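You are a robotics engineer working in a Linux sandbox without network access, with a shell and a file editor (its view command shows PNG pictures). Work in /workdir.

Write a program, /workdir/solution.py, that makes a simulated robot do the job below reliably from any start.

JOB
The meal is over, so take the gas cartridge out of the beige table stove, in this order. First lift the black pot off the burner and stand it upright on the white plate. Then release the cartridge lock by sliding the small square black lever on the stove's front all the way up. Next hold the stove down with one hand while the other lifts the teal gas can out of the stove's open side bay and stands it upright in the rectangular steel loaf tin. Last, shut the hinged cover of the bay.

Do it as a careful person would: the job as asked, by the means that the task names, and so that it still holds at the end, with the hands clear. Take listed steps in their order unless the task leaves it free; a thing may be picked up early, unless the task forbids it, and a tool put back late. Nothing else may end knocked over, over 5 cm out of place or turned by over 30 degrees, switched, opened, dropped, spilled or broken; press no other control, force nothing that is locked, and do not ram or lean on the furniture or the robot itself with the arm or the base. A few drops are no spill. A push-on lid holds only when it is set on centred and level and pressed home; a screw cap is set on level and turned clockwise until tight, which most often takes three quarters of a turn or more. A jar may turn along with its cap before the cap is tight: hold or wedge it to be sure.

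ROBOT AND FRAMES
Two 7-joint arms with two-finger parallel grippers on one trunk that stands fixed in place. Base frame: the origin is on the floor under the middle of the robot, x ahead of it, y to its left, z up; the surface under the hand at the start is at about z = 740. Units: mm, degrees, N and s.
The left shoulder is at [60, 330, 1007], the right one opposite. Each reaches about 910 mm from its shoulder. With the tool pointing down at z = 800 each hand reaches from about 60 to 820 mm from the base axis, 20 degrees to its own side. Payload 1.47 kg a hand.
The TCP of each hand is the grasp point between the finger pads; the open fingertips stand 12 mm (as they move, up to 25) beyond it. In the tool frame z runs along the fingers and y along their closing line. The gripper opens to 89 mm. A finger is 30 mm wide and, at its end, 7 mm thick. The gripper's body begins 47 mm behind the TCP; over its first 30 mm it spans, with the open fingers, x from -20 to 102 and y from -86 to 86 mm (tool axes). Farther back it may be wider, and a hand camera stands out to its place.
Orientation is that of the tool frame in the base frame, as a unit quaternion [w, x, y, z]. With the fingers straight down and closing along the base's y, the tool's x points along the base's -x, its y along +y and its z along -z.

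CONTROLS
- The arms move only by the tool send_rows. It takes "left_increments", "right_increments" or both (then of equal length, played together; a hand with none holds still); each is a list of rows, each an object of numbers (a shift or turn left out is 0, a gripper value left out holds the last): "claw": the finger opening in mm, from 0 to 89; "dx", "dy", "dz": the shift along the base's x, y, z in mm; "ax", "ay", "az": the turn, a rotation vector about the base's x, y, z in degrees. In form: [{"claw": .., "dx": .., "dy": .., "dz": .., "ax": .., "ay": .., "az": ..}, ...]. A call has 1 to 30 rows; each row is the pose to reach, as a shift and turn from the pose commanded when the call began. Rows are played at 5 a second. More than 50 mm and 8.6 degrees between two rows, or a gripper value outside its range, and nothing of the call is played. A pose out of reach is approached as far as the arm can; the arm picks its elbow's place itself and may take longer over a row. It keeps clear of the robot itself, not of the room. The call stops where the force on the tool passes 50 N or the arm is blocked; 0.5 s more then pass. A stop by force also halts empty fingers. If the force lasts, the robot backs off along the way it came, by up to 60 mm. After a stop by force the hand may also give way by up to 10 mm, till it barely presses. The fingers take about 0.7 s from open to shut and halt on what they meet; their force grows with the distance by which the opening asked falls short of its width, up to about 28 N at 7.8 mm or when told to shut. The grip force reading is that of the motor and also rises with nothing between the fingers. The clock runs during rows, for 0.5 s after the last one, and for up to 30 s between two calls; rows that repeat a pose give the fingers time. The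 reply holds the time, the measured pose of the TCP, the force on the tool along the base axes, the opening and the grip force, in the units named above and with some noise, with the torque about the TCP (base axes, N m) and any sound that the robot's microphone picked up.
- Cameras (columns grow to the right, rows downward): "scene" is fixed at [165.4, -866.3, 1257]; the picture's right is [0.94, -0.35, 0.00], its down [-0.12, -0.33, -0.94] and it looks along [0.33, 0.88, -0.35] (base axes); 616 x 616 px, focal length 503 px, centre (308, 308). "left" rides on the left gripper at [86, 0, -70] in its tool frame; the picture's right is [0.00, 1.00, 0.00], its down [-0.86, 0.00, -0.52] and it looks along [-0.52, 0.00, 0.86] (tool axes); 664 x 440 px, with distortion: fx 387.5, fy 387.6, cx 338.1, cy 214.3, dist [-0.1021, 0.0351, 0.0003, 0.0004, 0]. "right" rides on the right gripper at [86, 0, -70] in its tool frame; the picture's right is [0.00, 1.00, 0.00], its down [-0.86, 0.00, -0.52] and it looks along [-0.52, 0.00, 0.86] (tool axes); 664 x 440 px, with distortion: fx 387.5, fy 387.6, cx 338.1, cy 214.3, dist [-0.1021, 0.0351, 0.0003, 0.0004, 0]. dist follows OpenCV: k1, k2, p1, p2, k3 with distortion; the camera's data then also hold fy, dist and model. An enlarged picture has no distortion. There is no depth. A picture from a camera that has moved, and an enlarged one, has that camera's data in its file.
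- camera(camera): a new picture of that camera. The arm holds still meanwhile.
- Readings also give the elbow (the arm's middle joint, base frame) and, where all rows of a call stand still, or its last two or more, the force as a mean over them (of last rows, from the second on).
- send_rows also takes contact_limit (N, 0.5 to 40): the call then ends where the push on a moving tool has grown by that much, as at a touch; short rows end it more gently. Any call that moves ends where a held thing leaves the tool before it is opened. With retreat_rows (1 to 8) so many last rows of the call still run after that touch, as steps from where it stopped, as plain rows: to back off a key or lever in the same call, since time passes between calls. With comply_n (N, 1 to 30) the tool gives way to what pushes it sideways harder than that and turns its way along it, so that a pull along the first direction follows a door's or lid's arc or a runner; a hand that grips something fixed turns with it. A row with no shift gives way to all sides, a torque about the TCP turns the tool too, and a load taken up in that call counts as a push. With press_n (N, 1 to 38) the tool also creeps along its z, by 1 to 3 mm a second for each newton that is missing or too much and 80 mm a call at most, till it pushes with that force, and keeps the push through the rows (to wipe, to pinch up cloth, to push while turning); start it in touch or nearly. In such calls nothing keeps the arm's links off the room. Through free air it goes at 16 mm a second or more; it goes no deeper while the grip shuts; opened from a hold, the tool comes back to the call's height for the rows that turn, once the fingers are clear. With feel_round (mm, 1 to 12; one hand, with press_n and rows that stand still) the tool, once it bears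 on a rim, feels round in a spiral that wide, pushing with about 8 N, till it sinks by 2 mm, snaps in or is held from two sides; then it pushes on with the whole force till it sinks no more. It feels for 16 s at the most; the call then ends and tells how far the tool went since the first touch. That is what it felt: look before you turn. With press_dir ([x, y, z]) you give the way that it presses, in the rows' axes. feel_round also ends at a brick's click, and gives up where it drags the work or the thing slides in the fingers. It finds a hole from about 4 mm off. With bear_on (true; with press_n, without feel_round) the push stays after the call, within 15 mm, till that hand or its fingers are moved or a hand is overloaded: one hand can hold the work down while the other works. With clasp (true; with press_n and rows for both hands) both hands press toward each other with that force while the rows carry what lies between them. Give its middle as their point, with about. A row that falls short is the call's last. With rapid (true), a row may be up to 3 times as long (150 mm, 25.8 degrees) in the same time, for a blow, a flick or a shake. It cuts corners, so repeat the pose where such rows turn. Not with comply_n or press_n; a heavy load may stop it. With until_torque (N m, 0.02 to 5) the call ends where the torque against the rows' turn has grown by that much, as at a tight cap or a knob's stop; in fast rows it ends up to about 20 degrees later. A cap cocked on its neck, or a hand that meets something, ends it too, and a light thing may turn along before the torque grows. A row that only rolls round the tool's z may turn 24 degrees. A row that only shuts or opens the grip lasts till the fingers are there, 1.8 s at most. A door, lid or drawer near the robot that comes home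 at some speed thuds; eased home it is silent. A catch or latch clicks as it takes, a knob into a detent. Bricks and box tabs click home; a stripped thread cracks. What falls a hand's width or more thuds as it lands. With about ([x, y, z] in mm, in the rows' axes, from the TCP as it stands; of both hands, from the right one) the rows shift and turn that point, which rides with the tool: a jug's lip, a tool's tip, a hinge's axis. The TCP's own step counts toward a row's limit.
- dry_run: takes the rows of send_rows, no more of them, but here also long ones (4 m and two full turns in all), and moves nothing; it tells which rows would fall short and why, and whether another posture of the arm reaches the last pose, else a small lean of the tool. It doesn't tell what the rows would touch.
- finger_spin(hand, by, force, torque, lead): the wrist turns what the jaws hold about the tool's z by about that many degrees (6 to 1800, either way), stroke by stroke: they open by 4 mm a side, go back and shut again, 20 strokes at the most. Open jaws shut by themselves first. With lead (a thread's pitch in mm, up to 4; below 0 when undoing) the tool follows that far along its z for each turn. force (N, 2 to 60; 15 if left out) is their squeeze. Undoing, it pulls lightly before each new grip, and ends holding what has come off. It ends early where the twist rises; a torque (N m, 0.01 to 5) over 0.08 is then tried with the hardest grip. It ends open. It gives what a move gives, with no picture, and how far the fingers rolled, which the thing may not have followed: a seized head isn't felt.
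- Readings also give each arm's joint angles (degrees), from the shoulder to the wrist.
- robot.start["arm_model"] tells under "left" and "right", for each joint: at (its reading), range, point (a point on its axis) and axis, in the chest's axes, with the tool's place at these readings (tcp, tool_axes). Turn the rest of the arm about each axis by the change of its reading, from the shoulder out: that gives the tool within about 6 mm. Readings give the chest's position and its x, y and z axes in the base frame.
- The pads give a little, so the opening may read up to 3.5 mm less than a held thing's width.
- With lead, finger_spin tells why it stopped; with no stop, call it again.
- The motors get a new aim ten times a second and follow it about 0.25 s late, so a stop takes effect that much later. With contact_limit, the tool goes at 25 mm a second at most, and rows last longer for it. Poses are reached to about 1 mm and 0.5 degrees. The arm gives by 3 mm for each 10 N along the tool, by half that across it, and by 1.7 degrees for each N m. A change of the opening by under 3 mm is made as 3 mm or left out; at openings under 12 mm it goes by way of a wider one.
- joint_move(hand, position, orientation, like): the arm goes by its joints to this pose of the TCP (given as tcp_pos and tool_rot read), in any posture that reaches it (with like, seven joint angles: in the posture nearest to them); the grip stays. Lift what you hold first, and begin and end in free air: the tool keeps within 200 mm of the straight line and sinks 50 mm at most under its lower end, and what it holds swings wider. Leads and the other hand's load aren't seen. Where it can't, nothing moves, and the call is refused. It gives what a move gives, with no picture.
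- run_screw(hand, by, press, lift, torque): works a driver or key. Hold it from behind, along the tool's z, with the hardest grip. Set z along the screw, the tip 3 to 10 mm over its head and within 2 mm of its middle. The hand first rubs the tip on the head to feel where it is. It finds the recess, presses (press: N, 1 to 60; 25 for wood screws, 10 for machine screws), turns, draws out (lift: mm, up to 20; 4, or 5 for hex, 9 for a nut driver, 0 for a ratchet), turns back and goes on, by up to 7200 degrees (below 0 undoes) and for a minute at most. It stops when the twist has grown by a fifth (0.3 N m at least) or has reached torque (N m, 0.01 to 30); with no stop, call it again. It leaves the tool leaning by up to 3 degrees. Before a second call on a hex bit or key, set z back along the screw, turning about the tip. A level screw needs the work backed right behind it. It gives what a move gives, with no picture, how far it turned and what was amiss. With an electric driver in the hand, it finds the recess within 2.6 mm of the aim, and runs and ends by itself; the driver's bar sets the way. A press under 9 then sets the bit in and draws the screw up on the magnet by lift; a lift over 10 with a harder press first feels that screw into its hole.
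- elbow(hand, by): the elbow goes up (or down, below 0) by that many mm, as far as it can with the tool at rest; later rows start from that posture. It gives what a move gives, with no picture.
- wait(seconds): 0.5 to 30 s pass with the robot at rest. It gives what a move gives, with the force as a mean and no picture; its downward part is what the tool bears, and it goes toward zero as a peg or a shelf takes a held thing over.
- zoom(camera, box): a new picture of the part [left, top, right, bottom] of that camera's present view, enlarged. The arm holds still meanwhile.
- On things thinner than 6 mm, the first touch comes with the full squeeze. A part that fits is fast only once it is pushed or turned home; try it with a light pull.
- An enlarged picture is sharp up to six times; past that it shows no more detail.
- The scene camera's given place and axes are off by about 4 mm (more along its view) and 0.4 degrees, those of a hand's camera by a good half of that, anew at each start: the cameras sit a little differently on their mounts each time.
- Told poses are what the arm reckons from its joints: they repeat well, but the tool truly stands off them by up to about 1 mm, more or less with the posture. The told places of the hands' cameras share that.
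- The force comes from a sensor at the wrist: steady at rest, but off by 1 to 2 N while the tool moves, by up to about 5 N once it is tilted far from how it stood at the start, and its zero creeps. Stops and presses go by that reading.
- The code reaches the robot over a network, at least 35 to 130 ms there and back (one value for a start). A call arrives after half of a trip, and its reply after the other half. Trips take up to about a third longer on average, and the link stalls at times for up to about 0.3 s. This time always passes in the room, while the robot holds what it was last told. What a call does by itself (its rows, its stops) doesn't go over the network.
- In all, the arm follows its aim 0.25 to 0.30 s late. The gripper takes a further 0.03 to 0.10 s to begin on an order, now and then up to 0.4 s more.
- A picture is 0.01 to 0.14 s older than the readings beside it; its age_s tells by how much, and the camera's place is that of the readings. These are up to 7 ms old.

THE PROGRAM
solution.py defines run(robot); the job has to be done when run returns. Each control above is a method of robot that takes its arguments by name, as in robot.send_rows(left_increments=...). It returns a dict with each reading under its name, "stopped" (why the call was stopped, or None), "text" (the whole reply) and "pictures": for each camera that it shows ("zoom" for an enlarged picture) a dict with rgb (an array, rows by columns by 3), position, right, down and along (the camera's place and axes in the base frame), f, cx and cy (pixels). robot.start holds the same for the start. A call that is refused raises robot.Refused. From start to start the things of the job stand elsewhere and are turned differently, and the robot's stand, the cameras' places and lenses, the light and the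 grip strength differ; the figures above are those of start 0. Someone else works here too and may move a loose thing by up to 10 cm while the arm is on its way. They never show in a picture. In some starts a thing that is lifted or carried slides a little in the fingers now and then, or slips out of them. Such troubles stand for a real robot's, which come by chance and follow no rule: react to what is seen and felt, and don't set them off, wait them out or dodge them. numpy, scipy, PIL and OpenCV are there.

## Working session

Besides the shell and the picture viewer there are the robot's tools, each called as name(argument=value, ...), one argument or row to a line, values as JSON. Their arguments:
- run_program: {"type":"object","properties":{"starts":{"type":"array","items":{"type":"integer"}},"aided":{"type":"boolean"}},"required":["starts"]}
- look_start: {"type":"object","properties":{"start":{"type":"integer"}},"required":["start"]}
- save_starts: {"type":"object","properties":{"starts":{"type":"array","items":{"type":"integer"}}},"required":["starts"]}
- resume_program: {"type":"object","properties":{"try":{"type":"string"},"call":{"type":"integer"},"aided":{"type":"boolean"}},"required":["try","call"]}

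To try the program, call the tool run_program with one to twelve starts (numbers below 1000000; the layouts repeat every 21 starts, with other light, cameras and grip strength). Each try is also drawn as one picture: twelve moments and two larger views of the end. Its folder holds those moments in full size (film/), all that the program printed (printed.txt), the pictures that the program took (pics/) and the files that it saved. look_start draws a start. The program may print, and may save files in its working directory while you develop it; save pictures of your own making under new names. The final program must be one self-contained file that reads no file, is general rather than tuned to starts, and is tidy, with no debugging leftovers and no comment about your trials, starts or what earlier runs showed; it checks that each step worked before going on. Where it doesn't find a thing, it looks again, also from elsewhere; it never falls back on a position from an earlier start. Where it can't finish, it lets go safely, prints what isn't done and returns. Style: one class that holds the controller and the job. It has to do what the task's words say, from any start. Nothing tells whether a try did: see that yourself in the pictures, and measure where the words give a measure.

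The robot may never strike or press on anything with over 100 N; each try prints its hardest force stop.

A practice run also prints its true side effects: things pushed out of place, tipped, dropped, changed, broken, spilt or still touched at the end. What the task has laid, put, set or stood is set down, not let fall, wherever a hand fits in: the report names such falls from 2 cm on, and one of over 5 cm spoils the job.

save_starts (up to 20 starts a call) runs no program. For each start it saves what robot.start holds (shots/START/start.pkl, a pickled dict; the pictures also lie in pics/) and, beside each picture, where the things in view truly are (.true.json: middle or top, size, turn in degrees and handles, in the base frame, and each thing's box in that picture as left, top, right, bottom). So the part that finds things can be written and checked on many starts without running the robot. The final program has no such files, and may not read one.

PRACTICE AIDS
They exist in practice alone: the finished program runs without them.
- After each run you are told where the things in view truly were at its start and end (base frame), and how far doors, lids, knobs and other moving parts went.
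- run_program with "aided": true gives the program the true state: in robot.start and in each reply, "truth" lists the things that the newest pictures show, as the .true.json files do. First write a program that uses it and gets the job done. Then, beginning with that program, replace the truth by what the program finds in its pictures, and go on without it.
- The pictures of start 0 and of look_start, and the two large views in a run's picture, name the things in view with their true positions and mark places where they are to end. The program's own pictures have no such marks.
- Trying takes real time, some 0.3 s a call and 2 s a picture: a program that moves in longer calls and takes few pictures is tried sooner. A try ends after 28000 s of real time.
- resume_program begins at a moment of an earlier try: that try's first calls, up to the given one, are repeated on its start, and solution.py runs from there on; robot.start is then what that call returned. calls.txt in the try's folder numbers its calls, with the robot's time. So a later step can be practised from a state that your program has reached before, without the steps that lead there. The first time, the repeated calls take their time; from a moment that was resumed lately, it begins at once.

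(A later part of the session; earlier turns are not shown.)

```bash
cd /workdir; mkdir -p dev; cat > dev/truth.py <<'E'
import json,glob,pickle,numpy as np
def things(s):
    out={}
    for c in ('scene','left','right'):
        for t in json.load(open(f'/workdir/shots/{s}/pics/000_{c}.true.json'))['things']:
            out.setdefault(t['name'],t)
    return out
def start(s): return pickle.load(open(f'/workdir/shots/{s}/start.pkl','rb'))
E
python3 -c "
import sys; sys.path.insert(0,'dev')
from truth import *
for s in range(40):
    T=things(s); d=start(s)
    print('==',s, 'L',d['left_tcp_pos'],'R',d['right_tcp_pos'],'chest',d['chest position'], 'cam', d['pictures']['scene']['position'], d['pictures']['scene']['along'],d['pictures']['scene']['f'])
    if s<23:
      for n,t in T.items():
        print('   ',n,{k:v for k,v in t.items() if k not in('name','box','tilt','moves')})
" > dev/all.txt; head -c 29000 dev/all.txt
```

```text
== 0 L [378.6, 100.1, 1066.1] R [338.8, -196.4, 1131.7] chest [0.1, 0.2, 1007.0] cam [ 165.4 -866.3 1257. ] [ 0.3259  0.8774 -0.3521] 503.3
    earthenware pot {'centre': [450.0, 95.0, 887.0], 'size': [164.0, 156.0, 78.0], 'yaw': 90.0, 'foot_top_z': [848.0, 926.0]}
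    lunch plate {'centre': [817.0, -47.0, 751.0], 'size': [170.0, 162.0, 23.0], 'yaw': 83.0, 'foot_top_z': [740.0, 763.0]}
    gas can lock lever {'centre': [308.0, 3.0, 774.0], 'handles': [[306.0, 3.0, 774.0]], 'axis': [0.0, 0.0, -1.0], 'now': 25.0, 'shut_open': [0.0, 25.0]}
    table gas stove {'centre': [450.0, 50.0, 794.0], 'size': [330.0, 260.0, 108.0], 'yaw': -90.0, 'foot_top_z': [740.0, 848.0]}
    butane can {'centre': [452.0, -66.0, 844.0], 'size': [64.0, 61.0, 185.0], 'yaw': 90.0, 'foot_top_z': [752.0, 937.0]}
    steel loaf tin {'centre': [768.0, -244.0, 770.0], 'size': [75.0, 160.0, 60.0], 'yaw': 2.0, 'foot_top_z': [740.0, 800.0]}
    gas can cover {'centre': [453.0, -128.0, 870.0], 'handles': [[450.0, -150.0, 900.0]], 'axis': [1.0, 0.0, 0.0], 'pivot': [450.0, -113.0, 825.0], 'now': 110.0, 'shut_open': [0.0, 110.0]}
    gas can claw {'centre': [394.0, -54.0, 818.0], 'axis': [0.0, -1.0, 0.0], 'now': 50.0, 'shut_open': [0.0, 50.0]}
    table gas stove knob knob {'centre': [309.0, -65.0, 783.0], 'handles': [[306.0, -65.0, 783.0]], 'axis': [1.0, 0.0, 0.0], 'pivot': [320.0, -65.0, 783.0], 'now': 0.0, 'shut_open': [0.0, 150.0]}
    rice bowl {'centre': [430.0, 300.0, 768.0], 'size': [114.0, 108.0, 56.0], 'yaw': 90.0, 'foot_top_z': [740.0, 796.0]}
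    chilli {'centre': [459.0, -360.0, 752.0], 'size': [103.0, 20.0, 16.0], 'yaw': 102.0, 'foot_top_z': [744.0, 760.0]}
    bamboo basket {'centre': [505.0, -370.0, 758.0], 'size': [250.0, 238.0, 37.0], 'yaw': 90.0, 'foot_top_z': [740.0, 777.0]}
== 1 L [344.0, 186.9, 1121.8] R [428.4, -174.6, 1070.9] chest [0.1, -0.1, 1007.2] cam [ 198.8 -811.1 1322.6] [ 0.3283  0.8625 -0.3851] 587.2
    earthenware pot {'centre': [400.0, 145.0, 887.0], 'size': [164.0, 156.0, 78.0], 'yaw': 90.0, 'foot_top_z': [848.0, 926.0]}
    lunch plate {'centre': [764.0, 134.0, 751.0], 'size': [170.0, 162.0, 23.0], 'yaw': 166.0, 'foot_top_z': [740.0, 763.0]}
    gas can lock lever {'centre': [258.0, 53.0, 774.0], 'handles': [[256.0, 53.0, 774.0]], 'axis': [0.0, 0.0, -1.0], 'now': 25.0, 'shut_open': [0.0, 25.0]}
    table gas stove {'centre': [400.0, 100.0, 794.0], 'size': [330.0, 260.0, 108.0], 'yaw': -90.0, 'foot_top_z': [740.0, 848.0]}
    butane can {'centre': [402.0, -16.0, 844.0], 'size': [64.0, 61.0, 185.0], 'yaw': 90.0, 'foot_top_z': [752.0, 937.0]}
    steel loaf tin {'centre': [764.0, -155.0, 770.0], 'size': [75.0, 160.0, 60.0], 'yaw': -79.0, 'foot_top_z': [740.0, 800.0]}
    gas can cover {'centre': [403.0, -78.0, 870.0], 'handles': [[400.0, -100.0, 900.0]], 'axis': [1.0, 0.0, 0.0], 'pivot': [400.0, -63.0, 825.0], 'now': 110.0, 'shut_open': [0.0, 110.0]}
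    gas can claw {'centre': [344.0, -4.0, 818.0], 'axis': [0.0, -1.0, 0.0], 'now': 50.0, 'shut_open': [0.0, 50.0]}
    bamboo basket {'centre': [455.0, -320.0, 758.0], 'size': [250.0, 238.0, 37.0], 'yaw': 90.0, 'foot_top_z': [740.0, 777.0]}
    chilli {'centre': [409.0, -310.0, 752.0], 'size': [103.0, 20.0, 16.0], 'yaw': 102.0, 'foot_top_z': [744.0, 760.0]}
    table gas stove knob knob {'centre': [259.0, -15.0, 783.0], 'handles': [[256.0, -15.0, 783.0]], 'axis': [1.0, 0.0, 0.0], 'pivot': [270.0, -15.0, 783.0], 'now': 0.0, 'shut_open': [0.0, 150.0]}
    rice bowl {'centre': [380.0, 350.0, 768.0], 'size': [114.0, 108.0, 56.0], 'yaw': 90.0, 'foot_top_z': [740.0, 796.0]}
== 2 L [429.8, 172.7, 1051.4] R [360.3, -153.2, 1144.2] chest [-0.0, -0.0, 1007.0] cam [ 102.6 -798.7 1148.5] [ 0.3706  0.9007 -0.2267] 642.7
    earthenware pot {'centre': [377.0, 62.0, 887.0], 'size': [164.0, 156.0, 78.0], 'yaw': 98.0, 'foot_top_z': [848.0, 926.0]}
    lunch plate {'centre': [865.0, 219.0, 751.0], 'size': [170.0, 162.0, 23.0], 'yaw': 51.0, 'foot_top_z': [740.0, 763.0]}
    gas can lock lever {'centre': [249.0, -49.0, 774.0], 'handles': [[247.0, -49.0, 774.0]], 'axis': [0.0, 0.0, -1.0], 'now': 25.0, 'shut_open': [0.0, 25.0]}
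    table gas stove {'centre': [383.0, 17.0, 794.0], 'size': [330.0, 260.0, 108.0], 'yaw': -82.0, 'foot_top_z': [740.0, 848.0]}
    butane can {'centre': [400.0, -98.0, 844.0], 'size': [64.0, 61.0, 185.0], 'yaw': 98.0, 'foot_top_z': [752.0, 937.0]}
    steel loaf tin {'centre': [645.0, 48.0, 770.0], 'size': [75.0, 160.0, 60.0], 'yaw': -93.0, 'foot_top_z': [740.0, 800.0]}
    gas can cover {'centre': [409.0, -159.0, 870.0], 'handles': [[409.0, -181.0, 900.0]], 'axis': [0.99, 0.13, 0.0], 'pivot': [405.0, -145.0, 825.0], 'now': 110.0, 'shut_open': [0.0, 110.0]}
    gas can claw {'centre': [341.0, -93.0, 818.0], 'axis': [0.13, -0.99, 0.0], 'now': 50.0, 'shut_open': [0.0, 50.0]}
    rice bowl {'centre': [380.0, 350.0, 768.0], 'size': [114.0, 108.0, 56.0], 'yaw': 90.0, 'foot_top_z': [740.0, 796.0]}
    table gas stove knob knob {'centre': [258.0, -116.0, 783.0], 'handles': [[255.0, -116.0, 783.0]], 'axis': [0.99, 0.13, 0.0], 'pivot': [269.0, -114.0, 783.0], 'now': 0.0, 'shut_open': [0.0, 150.0]}
    spoon {'centre': [399.0, 450.0, 743.0], 'size': [208.0, 38.0, 7.0], 'yaw': 8.0, 'foot_top_z': [739.0, 747.0]}
    chilli {'centre': [409.0, -311.0, 752.0], 'size': [103.0, 20.0, 16.0], 'yaw': 102.0, 'foot_top_z': [744.0, 760.0]}
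    bamboo basket {'centre': [455.0, -320.0, 758.0], 'size': [250.0, 238.0, 37.0], 'yaw': 90.0, 'foot_top_z': [740.0, 777.0]}
    chopstick {'centre': [400.0, 490.0, 741.0], 'size': [220.0, 6.0, 3.0], 'yaw': 8.0, 'foot_top_z': [740.0, 743.0]}
== 3 L [364.2, 144.6, 1136.1] R [411.9, -211.0, 1063.6] chest [-0.2, -0.1, 1007.2] cam [ 187.6 -851.6 1269.2] [ 0.3727  0.8636 -0.3395] 567.7
    earthenware pot {'centre': [432.0, 50.0, 887.0], 'size': [164.0, 156.0, 78.0], 'yaw': 97.0, 'foot_top_z': [848.0, 926.0]}
    lunch plate {'centre': [757.0, 133.0, 751.0], 'size': [170.0, 162.0, 23.0], 'yaw': -69.0, 'foot_top_z': [740.0, 763.0]}
    gas can lock lever {'centre': [302.0, -59.0, 774.0], 'handles': [[300.0, -59.0, 774.0]], 'axis': [0.0, 0.0, -1.0], 'now': 25.0, 'shut_open': [0.0, 25.0]}
    table gas stove {'centre': [437.0, 5.0, 794.0], 'size': [330.0, 260.0, 108.0], 'yaw': -83.0, 'foot_top_z': [740.0, 848.0]}
    butane can {'centre': [453.0, -110.0, 844.0], 'size': [64.0, 61.0, 185.0], 'yaw': 97.0, 'foot_top_z': [752.0, 937.0]}
    steel loaf tin {'centre': [835.0, -169.0, 770.0], 'size': [75.0, 160.0, 60.0], 'yaw': -102.0, 'foot_top_z': [740.0, 800.0]}
    gas can cover {'centre': [461.0, -171.0, 870.0], 'handles': [[460.0, -193.0, 900.0]], 'axis': [0.99, 0.12, 0.0], 'pivot': [456.0, -157.0, 825.0], 'now': 110.0, 'shut_open': [0.0, 110.0]}
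    gas can claw {'centre': [394.0, -104.0, 818.0], 'axis': [0.12, -0.99, 0.0], 'now': 50.0, 'shut_open': [0.0, 50.0]}
    table gas stove knob knob {'centre': [310.0, -126.0, 783.0], 'handles': [[307.0, -126.0, 783.0]], 'axis': [0.99, 0.12, 0.0], 'pivot': [321.0, -124.0, 783.0], 'now': 0.0, 'shut_open': [0.0, 150.0]}
    chilli {'centre': [459.0, -310.0, 752.0], 'size': [103.0, 20.0, 16.0], 'yaw': 102.0, 'foot_top_z': [744.0, 760.0]}
    bamboo basket {'centre': [505.0, -320.0, 758.0], 'size': [250.0, 238.0, 37.0], 'yaw': 90.0, 'foot_top_z': [740.0, 777.0]}
    rice bowl {'centre': [430.0, 350.0, 768.0], 'size': [114.0, 108.0, 56.0], 'yaw': 90.0, 'foot_top_z': [740.0, 796.0]}
== 4 L [430.2, 168.4, 1057.1] R [357.2, -161.5, 1127.4] chest [0.1, 0.3, 1006.9] cam [ 145.4 -829.3 1171.5] [ 0.3913  0.8918 -0.2273] 569.7
    earthenware pot {'centre': [402.0, 134.0, 887.0], 'size': [164.0, 156.0, 78.0], 'yaw': 88.0, 'foot_top_z': [848.0, 926.0]}
    lunch plate {'centre': [859.0, 222.0, 751.0], 'size': [170.0, 162.0, 23.0], 'yaw': 148.0, 'foot_top_z': [740.0, 763.0]}
    gas can lock lever {'centre': [258.0, 46.0, 774.0], 'handles': [[256.0, 46.0, 774.0]], 'axis': [0.0, 0.0, -1.0], 'now': 25.0, 'shut_open': [0.0, 25.0]}
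    table gas stove {'centre': [401.0, 89.0, 794.0], 'size': [330.0, 260.0, 108.0], 'yaw': -92.0, 'foot_top_z': [740.0, 848.0]}
    butane can {'centre': [399.0, -28.0, 844.0], 'size': [64.0, 61.0, 185.0], 'yaw': 88.0, 'foot_top_z': [752.0, 937.0]}
    steel loaf tin {'centre': [770.0, -143.0, 770.0], 'size': [75.0, 160.0, 60.0], 'yaw': 165.0, 'foot_top_z': [740.0, 800.0]}
    gas can cover {'centre': [398.0, -89.0, 870.0], 'handles': [[394.0, -111.0, 900.0]], 'axis': [1.0, -0.03, 0.0], 'pivot': [396.0, -74.0, 825.0], 'now': 110.0, 'shut_open': [0.0, 110.0]}
    gas can claw {'centre': [342.0, -13.0, 818.0], 'axis': [-0.03, -1.0, 0.0], 'now': 50.0, 'shut_open': [0.0, 50.0]}
    gas regulator pin {'centre': [293.0, -24.0, 784.0], 'axis': [-1.0, 0.03, 0.0], 'now': 0.0, 'shut_open': [0.0, 2.0]}
    rice bowl {'centre': [430.0, 400.0, 768.0], 'size': [114.0, 108.0, 56.0], 'yaw': 90.0, 'foot_top_z': [740.0, 796.0]}
    table gas stove knob knob {'centre': [256.0, -21.0, 783.0], 'handles': [[253.0, -21.0, 783.0]], 'axis': [1.0, -0.03, 0.0], 'pivot': [267.0, -22.0, 783.0], 'now': 0.0, 'shut_open': [0.0, 150.0]}
    chilli {'centre': [459.0, -261.0, 752.0], 'size': [103.0, 20.0, 16.0], 'yaw': 102.0, 'foot_top_z': [744.0, 760.0]}
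    bamboo basket {'centre': [505.0, -270.0, 758.0], 'size': [250.0, 238.0, 37.0], 'yaw': 90.0, 'foot_top_z': [740.0, 777.0]}
== 5 L [443.2, 131.9, 1054.0] R [435.9, -264.9, 1099.5] chest [0.1, 0.1, 1007.0] cam [ 116.  -974.1 1218.9] [ 0.3838  0.8873 -0.2558] 647.2
    earthenware pot {'centre': [400.0, 45.0, 887.0], 'size': [164.0, 156.0, 78.0], 'yaw': 90.0, 'foot_top_z': [848.0, 926.0]}
    lunch plate {'centre': [796.0, 51.0, 751.0], 'size': [170.0, 162.0, 23.0], 'yaw': 32.0, 'foot_top_z': [740.0, 763.0]}
    gas can lock lever {'centre': [259.0, -47.0, 774.0], 'handles': [[256.0, -47.0, 774.0]], 'axis': [0.0, 0.0, -1.0], 'now': 25.0, 'shut_open': [0.0, 25.0]}
    table gas stove {'centre': [400.0, 0.0, 794.0], 'size': [330.0, 260.0, 108.0], 'yaw': -90.0, 'foot_top_z': [740.0, 848.0]}
    butane can {'centre': [402.0, -116.0, 844.0], 'size': [64.0, 61.0, 185.0], 'yaw': 90.0, 'foot_top_z': [752.0, 937.0]}
    steel loaf tin {'centre': [842.0, -254.0, 770.0], 'size': [75.0, 160.0, 60.0], 'yaw': -24.0, 'foot_top_z': [740.0, 800.0]}
    gas can cover {'centre': [403.0, -178.0, 870.0], 'handles': [[400.0, -200.0, 900.0]], 'axis': [1.0, 0.0, 0.0], 'pivot': [400.0, -163.0, 825.0], 'now': 110.0, 'shut_open': [0.0, 110.0]}
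    rice bowl {'centre': [380.0, 250.0, 768.0], 'size': [114.0, 108.0, 56.0], 'yaw': 90.0, 'foot_top_z': [740.0, 796.0]}
    gas can claw {'centre': [344.0, -104.0, 818.0], 'axis': [0.0, -1.0, 0.0], 'now': 50.0, 'shut_open': [0.0, 50.0]}
    bamboo basket {'centre': [455.0, -420.0, 758.0], 'size': [250.0, 238.0, 37.0], 'yaw': 90.0, 'foot_top_z': [740.0, 777.0]}
    chilli {'centre': [409.0, -410.0, 752.0], 'size': [103.0, 20.0, 16.0], 'yaw': 102.0, 'foot_top_z': [744.0, 760.0]}
    spoon {'centre': [399.0, 350.0, 743.0], 'size': [208.0, 38.0, 7.0], 'yaw': 8.0, 'foot_top_z': [739.0, 747.0]}
    table gas stove knob knob {'centre': [259.0, -115.0, 783.0], 'handles': [[256.0, -115.0, 783.0]], 'axis': [1.0, 0.0, 0.0], 'pivot': [270.0, -115.0, 783.0], 'now': 0.0, 'shut_open': [0.0, 150.0]}
== 6 L [373.3, 117.7, 1131.8] R [363.9, -145.2, 1091.3] chest [0.1, 0.1, 1006.9] cam [  70.2 -874.1 1234.6] [ 0.4217  0.8569 -0.2963] 623.3
    earthenware pot {'centre': [400.0, 95.0, 887.0], 'size': [164.0, 156.0, 78.0], 'yaw': 90.0, 'foot_top_z': [848.0, 926.0]}
    lunch plate {'centre': [875.0, 164.0, 751.0], 'size': [170.0, 162.0, 23.0], 'yaw': -8.0, 'foot_top_z': [740.0, 763.0]}
    gas can lock lever {'centre': [258.0, 3.0, 774.0], 'handles': [[256.0, 3.0, 774.0]], 'axis': [0.0, 0.0, -1.0], 'now': 25.0, 'shut_open': [0.0, 25.0]}
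    table gas stove {'centre': [400.0, 50.0, 794.0], 'size': [330.0, 260.0, 108.0], 'yaw': -90.0, 'foot_top_z': [740.0, 848.0]}
    butane can {'centre': [402.0, -66.0, 844.0], 'size': [64.0, 61.0, 185.0], 'yaw': 90.0, 'foot_top_z': [752.0, 937.0]}
    steel loaf tin {'centre': [762.0, -277.0, 770.0], 'size': [75.0, 160.0, 60.0], 'yaw': 80.0, 'foot_top_z': [740.0, 800.0]}
    gas can cover {'centre': [403.0, -128.0, 870.0], 'handles': [[400.0, -150.0, 900.0]], 'axis': [1.0, 0.0, 0.0], 'pivot': [400.0, -113.0, 825.0], 'now': 110.0, 'shut_open': [0.0, 110.0]}
    gas can claw {'centre': [344.0, -54.0, 818.0], 'axis': [0.0, -1.0, 0.0], 'now': 50.0, 'shut_open': [0.0, 50.0]}
    gas regulator pin {'centre': [296.0, -66.0, 784.0], 'axis': [-1.0, 0.0, 0.0], 'now': 0.0, 'shut_open': [0.0, 2.0]}
    table gas stove knob knob {'centre': [259.0, -65.0, 783.0], 'handles': [[256.0, -65.0, 783.0]], 'axis': [1.0, 0.0, 0.0], 'pivot': [270.0, -65.0, 783.0], 'now': 0.0, 'shut_open': [0.0, 150.0]}
    chilli {'centre': [409.0, -360.0, 752.0], 'size': [103.0, 20.0, 16.0], 'yaw': 102.0, 'foot_top_z': [744.0, 760.0]}
    rice bowl {'centre': [380.0, 300.0, 768.0], 'size': [114.0, 108.0, 56.0], 'yaw': 90.0, 'foot_top_z': [740.0, 796.0]}
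    bamboo basket {'centre': [455.0, -370.0, 758.0], 'size': [250.0, 238.0, 37.0], 'yaw': 90.0, 'foot_top_z': [740.0, 777.0]}
== 7 L [388.3, 51.8, 1094.7] R [464.2, -384.2, 1057.2] chest [-0.2, 0.1, 1006.9] cam [ 146.9 -916.6 1260.6] [ 0.3955  0.8613 -0.319 ] 605.6
    earthenware pot {'centre': [434.0, 10.0, 887.0], 'size': [164.0, 156.0, 78.0], 'yaw': 94.0, 'foot_top_z': [848.0, 926.0]}
    lunch plate {'centre': [728.0, 73.0, 751.0], 'size': [170.0, 162.0, 23.0], 'yaw': 59.0, 'foot_top_z': [740.0, 763.0]}
    gas can lock lever {'centre': [299.0, -92.0, 774.0], 'handles': [[297.0, -93.0, 774.0]], 'axis': [0.0, 0.0, -1.0], 'now': 25.0, 'shut_open': [0.0, 25.0]}
    table gas stove {'centre': [437.0, -35.0, 794.0], 'size': [330.0, 260.0, 108.0], 'yaw': -86.0, 'foot_top_z': [740.0, 848.0]}
    butane can {'centre': [447.0, -151.0, 844.0], 'size': [64.0, 61.0, 185.0], 'yaw': 94.0, 'foot_top_z': [752.0, 937.0]}
    steel loaf tin {'centre': [764.0, -236.0, 770.0], 'size': [75.0, 160.0, 60.0], 'yaw': 61.0, 'foot_top_z': [740.0, 800.0]}
    gas can cover {'centre': [453.0, -212.0, 870.0], 'handles': [[451.0, -234.0, 900.0]], 'axis': [1.0, 0.07, 0.0], 'pivot': [449.0, -197.0, 825.0], 'now': 110.0, 'shut_open': [0.0, 110.0]}
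    chilli {'centre': [459.0, -410.0, 752.0], 'size': [103.0, 20.0, 16.0], 'yaw': 102.0, 'foot_top_z': [744.0, 760.0]}
    bamboo basket {'centre': [505.0, -420.0, 758.0], 'size': [250.0, 238.0, 37.0], 'yaw': 90.0, 'foot_top_z': [740.0, 777.0]}
    gas can claw {'centre': [389.0, -142.0, 818.0], 'axis': [0.07, -1.0, 0.0], 'now': 50.0, 'shut_open': [0.0, 50.0]}
    gas regulator pin {'centre': [342.0, -159.0, 784.0], 'axis': [-1.0, -0.07, 0.0], 'now': 0.0, 'shut_open': [0.0, 2.0]}
    table gas stove knob knob {'centre': [305.0, -160.0, 783.0], 'handles': [[302.0, -160.0, 783.0]], 'axis': [1.0, 0.07, 0.0], 'pivot': [316.0, -159.0, 783.0], 'now': 0.0, 'shut_open': [0.0, 150.0]}
    rice bowl {'centre': [430.0, 250.0, 768.0], 'size': [114.0, 108.0, 56.0], 'yaw': 90.0, 'foot_top_z': [740.0, 796.0]}
== 8 L [351.8, 172.9, 1115.8] R [371.6, -124.2, 1134.2] chest [-0.1, 0.1, 1006.9] cam [  60.4 -832.  1361. ] [ 0.4322  0.8153 -0.3854] 644.1
    earthenware pot {'centre': [400.0, 145.0, 887.0], 'size': [164.0, 156.0, 78.0], 'yaw': 90.0, 'foot_top_z': [848.0, 926.0]}
    lunch plate {'centre': [758.0, 80.0, 751.0], 'size': [170.0, 162.0, 23.0], 'yaw': 51.0, 'foot_top_z': [740.0, 763.0]}
    gas can lock lever {'centre': [258.0, 53.0, 774.0], 'handles': [[256.0, 53.0, 774.0]], 'axis': [0.0, 0.0, -1.0], 'now': 25.0, 'shut_open': [0.0, 25.0]}
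    table gas stove {'centre': [400.0, 100.0, 794.0], 'size': [330.0, 260.0, 108.0], 'yaw': -90.0, 'foot_top_z': [740.0, 848.0]}
    butane can {'centre': [402.0, -16.0, 844.0], 'size': [64.0, 61.0, 185.0], 'yaw': 90.0, 'foot_top_z': [752.0, 937.0]}
    steel loaf tin {'centre': [847.0, -195.0, 770.0], 'size': [75.0, 160.0, 60.0], 'yaw': 141.0, 'foot_top_z': [740.0, 800.0]}
    gas can cover {'centre': [403.0, -78.0, 870.0], 'handles': [[400.0, -100.0, 900.0]], 'axis': [1.0, 0.0, 0.0], 'pivot': [400.0, -63.0, 825.0], 'now': 110.0, 'shut_open': [0.0, 110.0]}
    gas can claw {'centre': [344.0, -4.0, 818.0], 'axis': [0.0, -1.0, 0.0], 'now': 50.0, 'shut_open': [0.0, 50.0]}
    gas regulator pin {'centre': [296.0, -16.0, 784.0], 'axis': [-1.0, 0.0, 0.0], 'now': 0.0, 'shut_open': [0.0, 2.0]}
    table gas stove knob knob {'centre': [259.0, -15.0, 783.0], 'handles': [[256.0, -15.0, 783.0]], 'axis': [1.0, 0.0, 0.0], 'pivot': [270.0, -15.0, 783.0], 'now': 0.0, 'shut_open': [0.0, 150.0]}
    rice bowl {'centre': [380.0, 350.0, 768.0], 'size': [114.0, 108.0, 56.0], 'yaw': 90.0, 'foot_top_z': [740.0, 796.0]}
    chilli {'centre': [409.0, -310.0, 752.0], 'size': [103.0, 20.0, 16.0], 'yaw': 102.0, 'foot_top_z': [744.0, 760.0]}
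    bamboo basket {'centre': [455.0, -320.0, 758.0], 'size': [250.0, 238.0, 37.0], 'yaw': 90.0, 'foot_top_z': [740.0, 777.0]}
== 9 L [376.2, 108.1, 1079.4] R [406.7, -221.1, 1055.3] chest [-0.1, 0.1, 1006.9] cam [ 175.1 -899.5 1320.2] [ 0.3836  0.8381 -0.3879] 612.7
    earthenware pot {'centre': [450.0, 95.0, 887.0], 'size': [164.0, 156.0, 78.0], 'yaw': 90.0, 'foot_top_z': [848.0, 926.0]}
    lunch plate {'centre': [748.0, 96.0, 751.0], 'size': [170.0, 162.0, 23.0], 'yaw': 96.0, 'foot_top_z': [740.0, 763.0]}
    gas can lock lever {'centre': [308.0, 3.0, 774.0], 'handles': [[306.0, 3.0, 774.0]], 'axis': [0.0, 0.0, -1.0], 'now': 25.0, 'shut_open': [0.0, 25.0]}
    table gas stove {'centre': [450.0, 50.0, 794.0], 'size': [330.0, 260.0, 108.0], 'yaw': -90.0, 'foot_top_z': [740.0, 848.0]}
    butane can {'centre': [452.0, -66.0, 844.0], 'size': [64.0, 61.0, 185.0], 'yaw': 90.0, 'foot_top_z': [752.0, 937.0]}
    steel loaf tin {'centre': [723.0, -293.0, 770.0], 'size': [75.0, 160.0, 60.0], 'yaw': 52.0, 'foot_top_z': [740.0, 800.0]}
    gas can cover {'centre': [453.0, -128.0, 870.0], 'handles': [[450.0, -150.0, 900.0]], 'axis': [1.0, 0.0, 0.0], 'pivot': [450.0, -113.0, 825.0], 'now': 110.0, 'shut_open': [0.0, 110.0]}
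    gas can claw {'centre': [394.0, -54.0, 818.0], 'axis': [0.0, -1.0, 0.0], 'now': 50.0, 'shut_open': [0.0, 50.0]}
    table gas stove knob knob {'centre': [309.0, -65.0, 783.0], 'handles': [[306.0, -65.0, 783.0]], 'axis': [1.0, 0.0, 0.0], 'pivot': [320.0, -65.0, 783.0], 'now': 0.0, 'shut_open': [0.0, 150.0]}
    chilli {'centre': [459.0, -360.0, 752.0], 'size': [103.0, 20.0, 16.0], 'yaw': 102.0, 'foot_top_z': [744.0, 760.0]}
    bamboo basket {'centre': [505.0, -370.0, 758.0], 'size': [250.0, 238.0, 37.0], 'yaw': 90.0, 'foot_top_z': [740.0, 777.0]}
    rice bowl {'centre': [430.0, 300.0, 768.0], 'size': [114.0, 108.0, 56.0], 'yaw': 90.0, 'foot_top_z': [740.0, 796.0]}
== 10 L [348.1, 179.1, 1101.8] R [375.7, -110.0, 1087.7] chest [-0.0, -0.1, 1007.0] cam [ 181.6 -907.7 1176.2] [ 0.3186  0.9158 -0.2447] 637.8
    earthenware pot {'centre': [400.0, 145.0, 887.0], 'size': [164.0, 156.0, 78.0], 'yaw': 90.0, 'foot_top_z': [848.0, 926.0]}
    lunch plate {'centre': [691.0, 109.0, 751.0], 'size': [170.0, 162.0, 23.0], 'yaw': 173.0, 'foot_top_z': [740.0, 763.0]}
    gas can lock lever {'centre': [258.0, 53.0, 774.0], 'handles': [[256.0, 53.0, 774.0]], 'axis': [0.0, 0.0, -1.0], 'now': 25.0, 'shut_open': [0.0, 25.0]}
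    table gas stove {'centre': [400.0, 100.0, 794.0], 'size': [330.0, 260.0, 108.0], 'yaw': -90.0, 'foot_top_z': [740.0, 848.0]}
    butane can {'centre': [402.0, -16.0, 844.0], 'size': [64.0, 61.0, 185.0], 'yaw': 90.0, 'foot_top_z': [752.0, 937.0]}
    steel loaf tin {'centre': [845.0, -147.0, 770.0], 'size': [75.0, 160.0, 60.0], 'yaw': 153.0, 'foot_top_z': [740.0, 800.0]}
    gas can cover {'centre': [403.0, -78.0, 870.0], 'handles': [[400.0, -100.0, 900.0]], 'axis': [1.0, 0.0, 0.0], 'pivot': [400.0, -63.0, 825.0], 'now': 110.0, 'shut_open': [0.0, 110.0]}
    gas can claw {'centre': [344.0, -4.0, 818.0], 'axis': [0.0, -1.0, 0.0], 'now': 50.0, 'shut_open': [0.0, 50.0]}
    gas regulator pin {'centre': [296.0, -16.0, 784.0], 'axis': [-1.0, 0.0, 0.0], 'now': 0.0, 'shut_open': [0.0, 2.0]}
    table gas stove knob knob {'centre': [259.0, -15.0, 783.0], 'handles': [[256.0, -15.0, 783.0]], 'axis': [1.0, 0.0, 0.0], 'pivot': [270.0, -15.0, 783.0], 'now': 0.0, 'shut_open': [0.0, 150.0]}
    rice bowl {'centre': [380.0, 350.0, 768.0], 'size': [114.0, 108.0, 56.0], 'yaw': 90.0, 'foot_top_z': [740.0, 796.0]}
    chilli {'centre': [409.0, -310.0, 752.0], 'size': [103.0, 20.0, 16.0], 'yaw': 102.0, 'foot_top_z': [744.0, 760.0]}
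    bamboo basket {'centre': [455.0, -320.0, 758.0], 'size': [250.0, 238.0, 37.0], 'yaw': 90.0, 'foot_top_z': [740.0, 777.0]}
== 11 L [375.8, 108.3, 1125.9] R [448.6, -225.6, 1068.9] chest [0.1, 0.0, 1006.9] cam [ 146.8 -844.3 1227.4] [ 0.3327  0.882  -0.3337] 653.8
    earthenware pot {'centre': [395.0, 61.0, 887.0], 'size': [164.0, 156.0, 78.0], 'yaw': 87.0, 'foot_top_z': [848.0, 926.0]}
    lunch plate {'centre': [857.0, 162.0, 751.0], 'size': [170.0, 162.0, 23.0], 'yaw': -36.0, 'foot_top_z': [740.0, 763.0]}
    gas can lock lever {'centre': [249.0, -24.0, 774.0], 'handles': [[247.0, -24.0, 774.0]], 'axis': [0.0, 0.0, -1.0], 'now': 25.0, 'shut_open': [0.0, 25.0]}
    table gas stove {'centre': [393.0, 16.0, 794.0], 'size': [330.0, 260.0, 108.0], 'yaw': -93.0, 'foot_top_z': [740.0, 848.0]}
    butane can {'centre': [389.0, -100.0, 844.0], 'size': [64.0, 61.0, 185.0], 'yaw': 87.0, 'foot_top_z': [752.0, 937.0]}
    steel loaf tin {'centre': [616.0, 53.0, 770.0], 'size': [75.0, 160.0, 60.0], 'yaw': 30.0, 'foot_top_z': [740.0, 800.0]}
    gas can cover {'centre': [387.0, -162.0, 870.0], 'handles': [[383.0, -183.0, 900.0]], 'axis': [1.0, -0.05, 0.0], 'pivot': [385.0, -147.0, 825.0], 'now': 110.0, 'shut_open': [0.0, 110.0]}
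    gas can claw {'centre': [332.0, -85.0, 818.0], 'axis': [-0.05, -1.0, 0.0], 'now': 50.0, 'shut_open': [0.0, 50.0]}
    bamboo basket {'centre': [455.0, -320.0, 758.0], 'size': [250.0, 238.0, 37.0], 'yaw': 90.0, 'foot_top_z': [740.0, 777.0]}
    chilli {'centre': [440.0, -312.0, 752.0], 'size': [103.0, 20.0, 16.0], 'yaw': 98.0, 'foot_top_z': [744.0, 760.0]}
    gas regulator pin {'centre': [283.0, -95.0, 784.0], 'axis': [-1.0, 0.05, 0.0], 'now': 0.0, 'shut_open': [0.0, 2.0]}
    table gas stove knob knob {'centre': [247.0, -92.0, 783.0], 'handles': [[244.0, -92.0, 783.0]], 'axis': [1.0, -0.05, 0.0], 'pivot': [258.0, -92.0, 783.0], 'now': 0.0, 'shut_open': [0.0, 150.0]}
    rice bowl {'centre': [380.0, 350.0, 768.0], 'size': [114.0, 108.0, 56.0], 'yaw': 90.0, 'foot_top_z': [740.0, 796.0]}
== 12 L [375.0, 111.4, 1090.6] R [362.3, -149.2, 1099.3] chest [-0.1, -0.0, 1006.9] cam [ 209.6 -879.3 1224.6] [ 0.3003  0.9058 -0.2991] 481.0
    earthenware pot {'centre': [450.0, 95.0, 887.0], 'size': [164.0, 156.0, 78.0], 'yaw': 90.0, 'foot_top_z': [848.0, 926.0]}
    lunch plate {'centre': [779.0, 93.0, 751.0], 'size': [170.0, 162.0, 23.0], 'yaw': 169.0, 'foot_top_z': [740.0, 763.0]}
    gas can lock lever {'centre': [308.0, 3.0, 774.0], 'handles': [[306.0, 3.0, 774.0]], 'axis': [0.0, 0.0, -1.0], 'now': 25.0, 'shut_open': [0.0, 25.0]}
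    table gas stove {'centre': [450.0, 50.0, 794.0], 'size': [330.0, 260.0, 108.0], 'yaw': -90.0, 'foot_top_z': [740.0, 848.0]}
    butane can {'centre': [452.0, -66.0, 844.0], 'size': [64.0, 61.0, 185.0], 'yaw': 90.0, 'foot_top_z': [752.0, 937.0]}
    steel loaf tin {'centre': [868.0, -128.0, 770.0], 'size': [75.0, 160.0, 60.0], 'yaw': -31.0, 'foot_top_z': [740.0, 800.0]}
    gas can cover {'centre': [453.0, -128.0, 870.0], 'handles': [[450.0, -150.0, 900.0]], 'axis': [1.0, 0.0, 0.0], 'pivot': [450.0, -113.0, 825.0], 'now': 110.0, 'shut_open': [0.0, 110.0]}
    gas can claw {'centre': [394.0, -54.0, 818.0], 'axis': [0.0, -1.0, 0.0], 'now': 50.0, 'shut_open': [0.0, 50.0]}
    table gas stove knob knob {'centre': [309.0, -65.0, 783.0], 'handles': [[306.0, -65.0, 783.0]], 'axis': [1.0, 0.0, 0.0], 'pivot': [320.0, -65.0, 783.0], 'now': 0.0, 'shut_open': [0.0, 150.0]}
    rice bowl {'centre': [430.0, 300.0, 768.0], 'size': [114.0, 108.0, 56.0], 'yaw': 90.0, 'foot_top_z': [740.0, 796.0]}
    chilli {'centre': [459.0, -360.0, 752.0], 'size': [103.0, 20.0, 16.0], 'yaw': 102.0, 'foot_top_z': [744.0, 760.0]}
    bamboo basket {'centre': [505.0, -370.0, 758.0], 'size': [250.0, 238.0, 37.0], 'yaw': 90.0, 'foot_top_z': [740.0, 777.0]}
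== 13 L [360.7, 152.0, 1130.6] R [403.5, -228.1, 1061.6] chest [-0.1, -0.0, 1007.0] cam [ 138.4 -909.6 1153.6] [ 0.3306  0.9206 -0.2079] 580.2
    earthenware pot {'centre': [334.0, 73.0, 887.0], 'size': [164.0, 156.0, 78.0], 'yaw': 94.0, 'foot_top_z': [848.0, 926.0]}
    lunch plate {'centre': [606.0, 7.0, 751.0], 'size': [170.0, 162.0, 23.0], 'yaw': -76.0, 'foot_top_z': [740.0, 763.0]}
    gas can lock lever {'centre': [199.0, -28.0, 774.0], 'handles': [[196.0, -28.0, 774.0]], 'axis': [0.0, 0.0, -1.0], 'now': 25.0, 'shut_open': [0.0, 25.0]}
    table gas stove {'centre': [337.0, 28.0, 794.0], 'size': [330.0, 260.0, 108.0], 'yaw': -86.0, 'foot_top_z': [740.0, 848.0]}
    butane can {'centre': [346.0, -88.0, 844.0], 'size': [64.0, 61.0, 185.0], 'yaw': 94.0, 'foot_top_z': [752.0, 937.0]}
    steel loaf tin {'centre': [872.0, -16.0, 770.0], 'size': [75.0, 160.0, 60.0], 'yaw': -175.0, 'foot_top_z': [740.0, 800.0]}
    gas can cover {'centre': [351.0, -149.0, 870.0], 'handles': [[349.0, -171.0, 900.0]], 'axis': [1.0, 0.06, 0.0], 'pivot': [347.0, -135.0, 825.0], 'now': 110.0, 'shut_open': [0.0, 110.0]}
    gas can claw {'centre': [287.0, -79.0, 818.0], 'axis': [0.06, -1.0, 0.0], 'now': 50.0, 'shut_open': [0.0, 50.0]}
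    chilli {'centre': [409.0, -310.0, 752.0], 'size': [103.0, 20.0, 16.0], 'yaw': 102.0, 'foot_top_z': [744.0, 760.0]}
    bamboo basket {'centre': [455.0, -320.0, 758.0], 'size': [250.0, 238.0, 37.0], 'yaw': 90.0, 'foot_top_z': [740.0, 777.0]}
    table gas stove knob knob {'centre': [203.0, -95.0, 783.0], 'handles': [[200.0, -95.0, 783.0]], 'axis': [1.0, 0.06, 0.0], 'pivot': [214.0, -95.0, 783.0], 'now': 0.0, 'shut_open': [0.0, 150.0]}
    rice bowl {'centre': [380.0, 350.0, 768.0], 'size': [114.0, 108.0, 56.0], 'yaw': 90.0, 'foot_top_z': [740.0, 796.0]}
== 14 L [356.0, 161.2, 1095.1] R [361.0, -152.3, 1118.7] chest [0.1, -0.1, 1007.0] cam [ 356.2 -963.2 1207.1] [ 0.0796  0.954  -0.2891] 556.5
    earthenware pot {'centre': [400.0, 95.0, 887.0], 'size': [164.0, 156.0, 78.0], 'yaw': 90.0, 'foot_top_z': [848.0, 926.0]}
    lunch plate {'centre': [803.0, 107.0, 751.0], 'size': [170.0, 162.0, 23.0], 'yaw': -21.0, 'foot_top_z': [740.0, 763.0]}
    gas can lock lever {'centre': [258.0, 3.0, 774.0], 'handles': [[256.0, 3.0, 774.0]], 'axis': [0.0, 0.0, -1.0], 'now': 25.0, 'shut_open': [0.0, 25.0]}
    table gas stove {'centre': [400.0, 50.0, 794.0], 'size': [330.0, 260.0, 108.0], 'yaw': -90.0, 'foot_top_z': [740.0, 848.0]}
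    butane can {'centre': [402.0, -67.0, 844.0], 'size': [64.0, 61.0, 185.0], 'yaw': 90.0, 'foot_top_z': [752.0, 937.0]}
    steel loaf tin {'centre': [767.0, -260.0, 770.0], 'size': [75.0, 160.0, 60.0], 'yaw': 109.0, 'foot_top_z': [740.0, 800.0]}
    gas can cover {'centre': [403.0, -128.0, 870.0], 'handles': [[400.0, -150.0, 900.0]], 'axis': [1.0, 0.0, 0.0], 'pivot': [400.0, -113.0, 825.0], 'now': 110.0, 'shut_open': [0.0, 110.0]}
    gas can claw {'centre': [344.0, -54.0, 818.0], 'axis': [0.0, -1.0, 0.0], 'now': 50.0, 'shut_open': [0.0, 50.0]}
    gas regulator pin {'centre': [296.0, -66.0, 784.0], 'axis': [-1.0, 0.0, 0.0], 'now': 0.0, 'shut_open': [0.0, 2.0]}
    rice bowl {'centre': [380.0, 300.0, 768.0], 'size': [114.0, 108.0, 56.0], 'yaw': 90.0, 'foot_top_z': [740.0, 796.0]}
    table gas stove knob knob {'centre': [259.0, -65.0, 783.0], 'handles': [[256.0, -65.0, 783.0]], 'axis': [1.0, 0.0, 0.0], 'pivot': [270.0, -65.0, 783.0], 'now': 0.0, 'shut_open': [0.0, 150.0]}
    chilli {'centre': [409.0, -361.0, 752.0], 'size': [103.0, 20.0, 16.0], 'yaw': 102.0, 'foot_top_z': [744.0, 760.0]}
    spoon {'centre': [399.0, 400.0, 743.0], 'size': [208.0, 38.0, 7.0], 'yaw': 8.0, 'foot_top_z': [739.0, 747.0]}
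    bamboo basket {'centre': [455.0, -370.0, 758.0], 'size': [250.0, 238.0, 37.0], 'yaw': 90.0, 'foot_top_z': [740.0, 777.0]}
== 15 L [427.1, 178.6, 1036.3] R [365.4, -141.7, 1144.2] chest [0.1, -0.2, 1006.9] cam [  250.3 -1151.3  1269.8] [ 0.1762  0.9511 -0.2537] 707.2
    earthenware pot {'centre': [450.0, 145.0, 887.0], 'size': [164.0, 156.0, 78.0], 'yaw': 90.0, 'foot_top_z': [848.0, 926.0]}
    lunch plate {'centre': [692.0, 224.0, 751.0], 'size': [170.0, 162.0, 23.0], 'yaw': -7.0, 'foot_top_z': [740.0, 763.0]}
    gas can lock lever {'centre': [308.0, 53.0, 774.0], 'handles': [[306.0, 53.0, 774.0]], 'axis': [0.0, 0.0, -1.0], 'now': 25.0, 'shut_open': [0.0, 25.0]}
    table gas stove {'centre': [450.0, 100.0, 794.0], 'size': [330.0, 260.0, 108.0], 'yaw': -90.0, 'foot_top_z': [740.0, 848.0]}
    butane can {'centre': [452.0, -16.0, 844.0], 'size': [64.0, 61.0, 185.0], 'yaw': 90.0, 'foot_top_z': [752.0, 937.0]}
    steel loaf tin {'centr
```

```bash
cd /workdir; python3 -c "
from PIL import Image, ImageDraw
for k in range(2):
  W=Image.new('RGB',(4*462,3*462))
  for i in range(12):
    s=k*12+i
    im=Image.open(f'shots/{s}/pics/000_scene.png').convert('RGB').resize((462,462))
    ImageDraw.Draw(im).text((5,5),str(s),fill=(255,0,0))
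    W.paste(im,((i%4)*462,(i//4)*462))
  W.save(f'dev/scene{k}.png')
"
```

```text
(no output)
```

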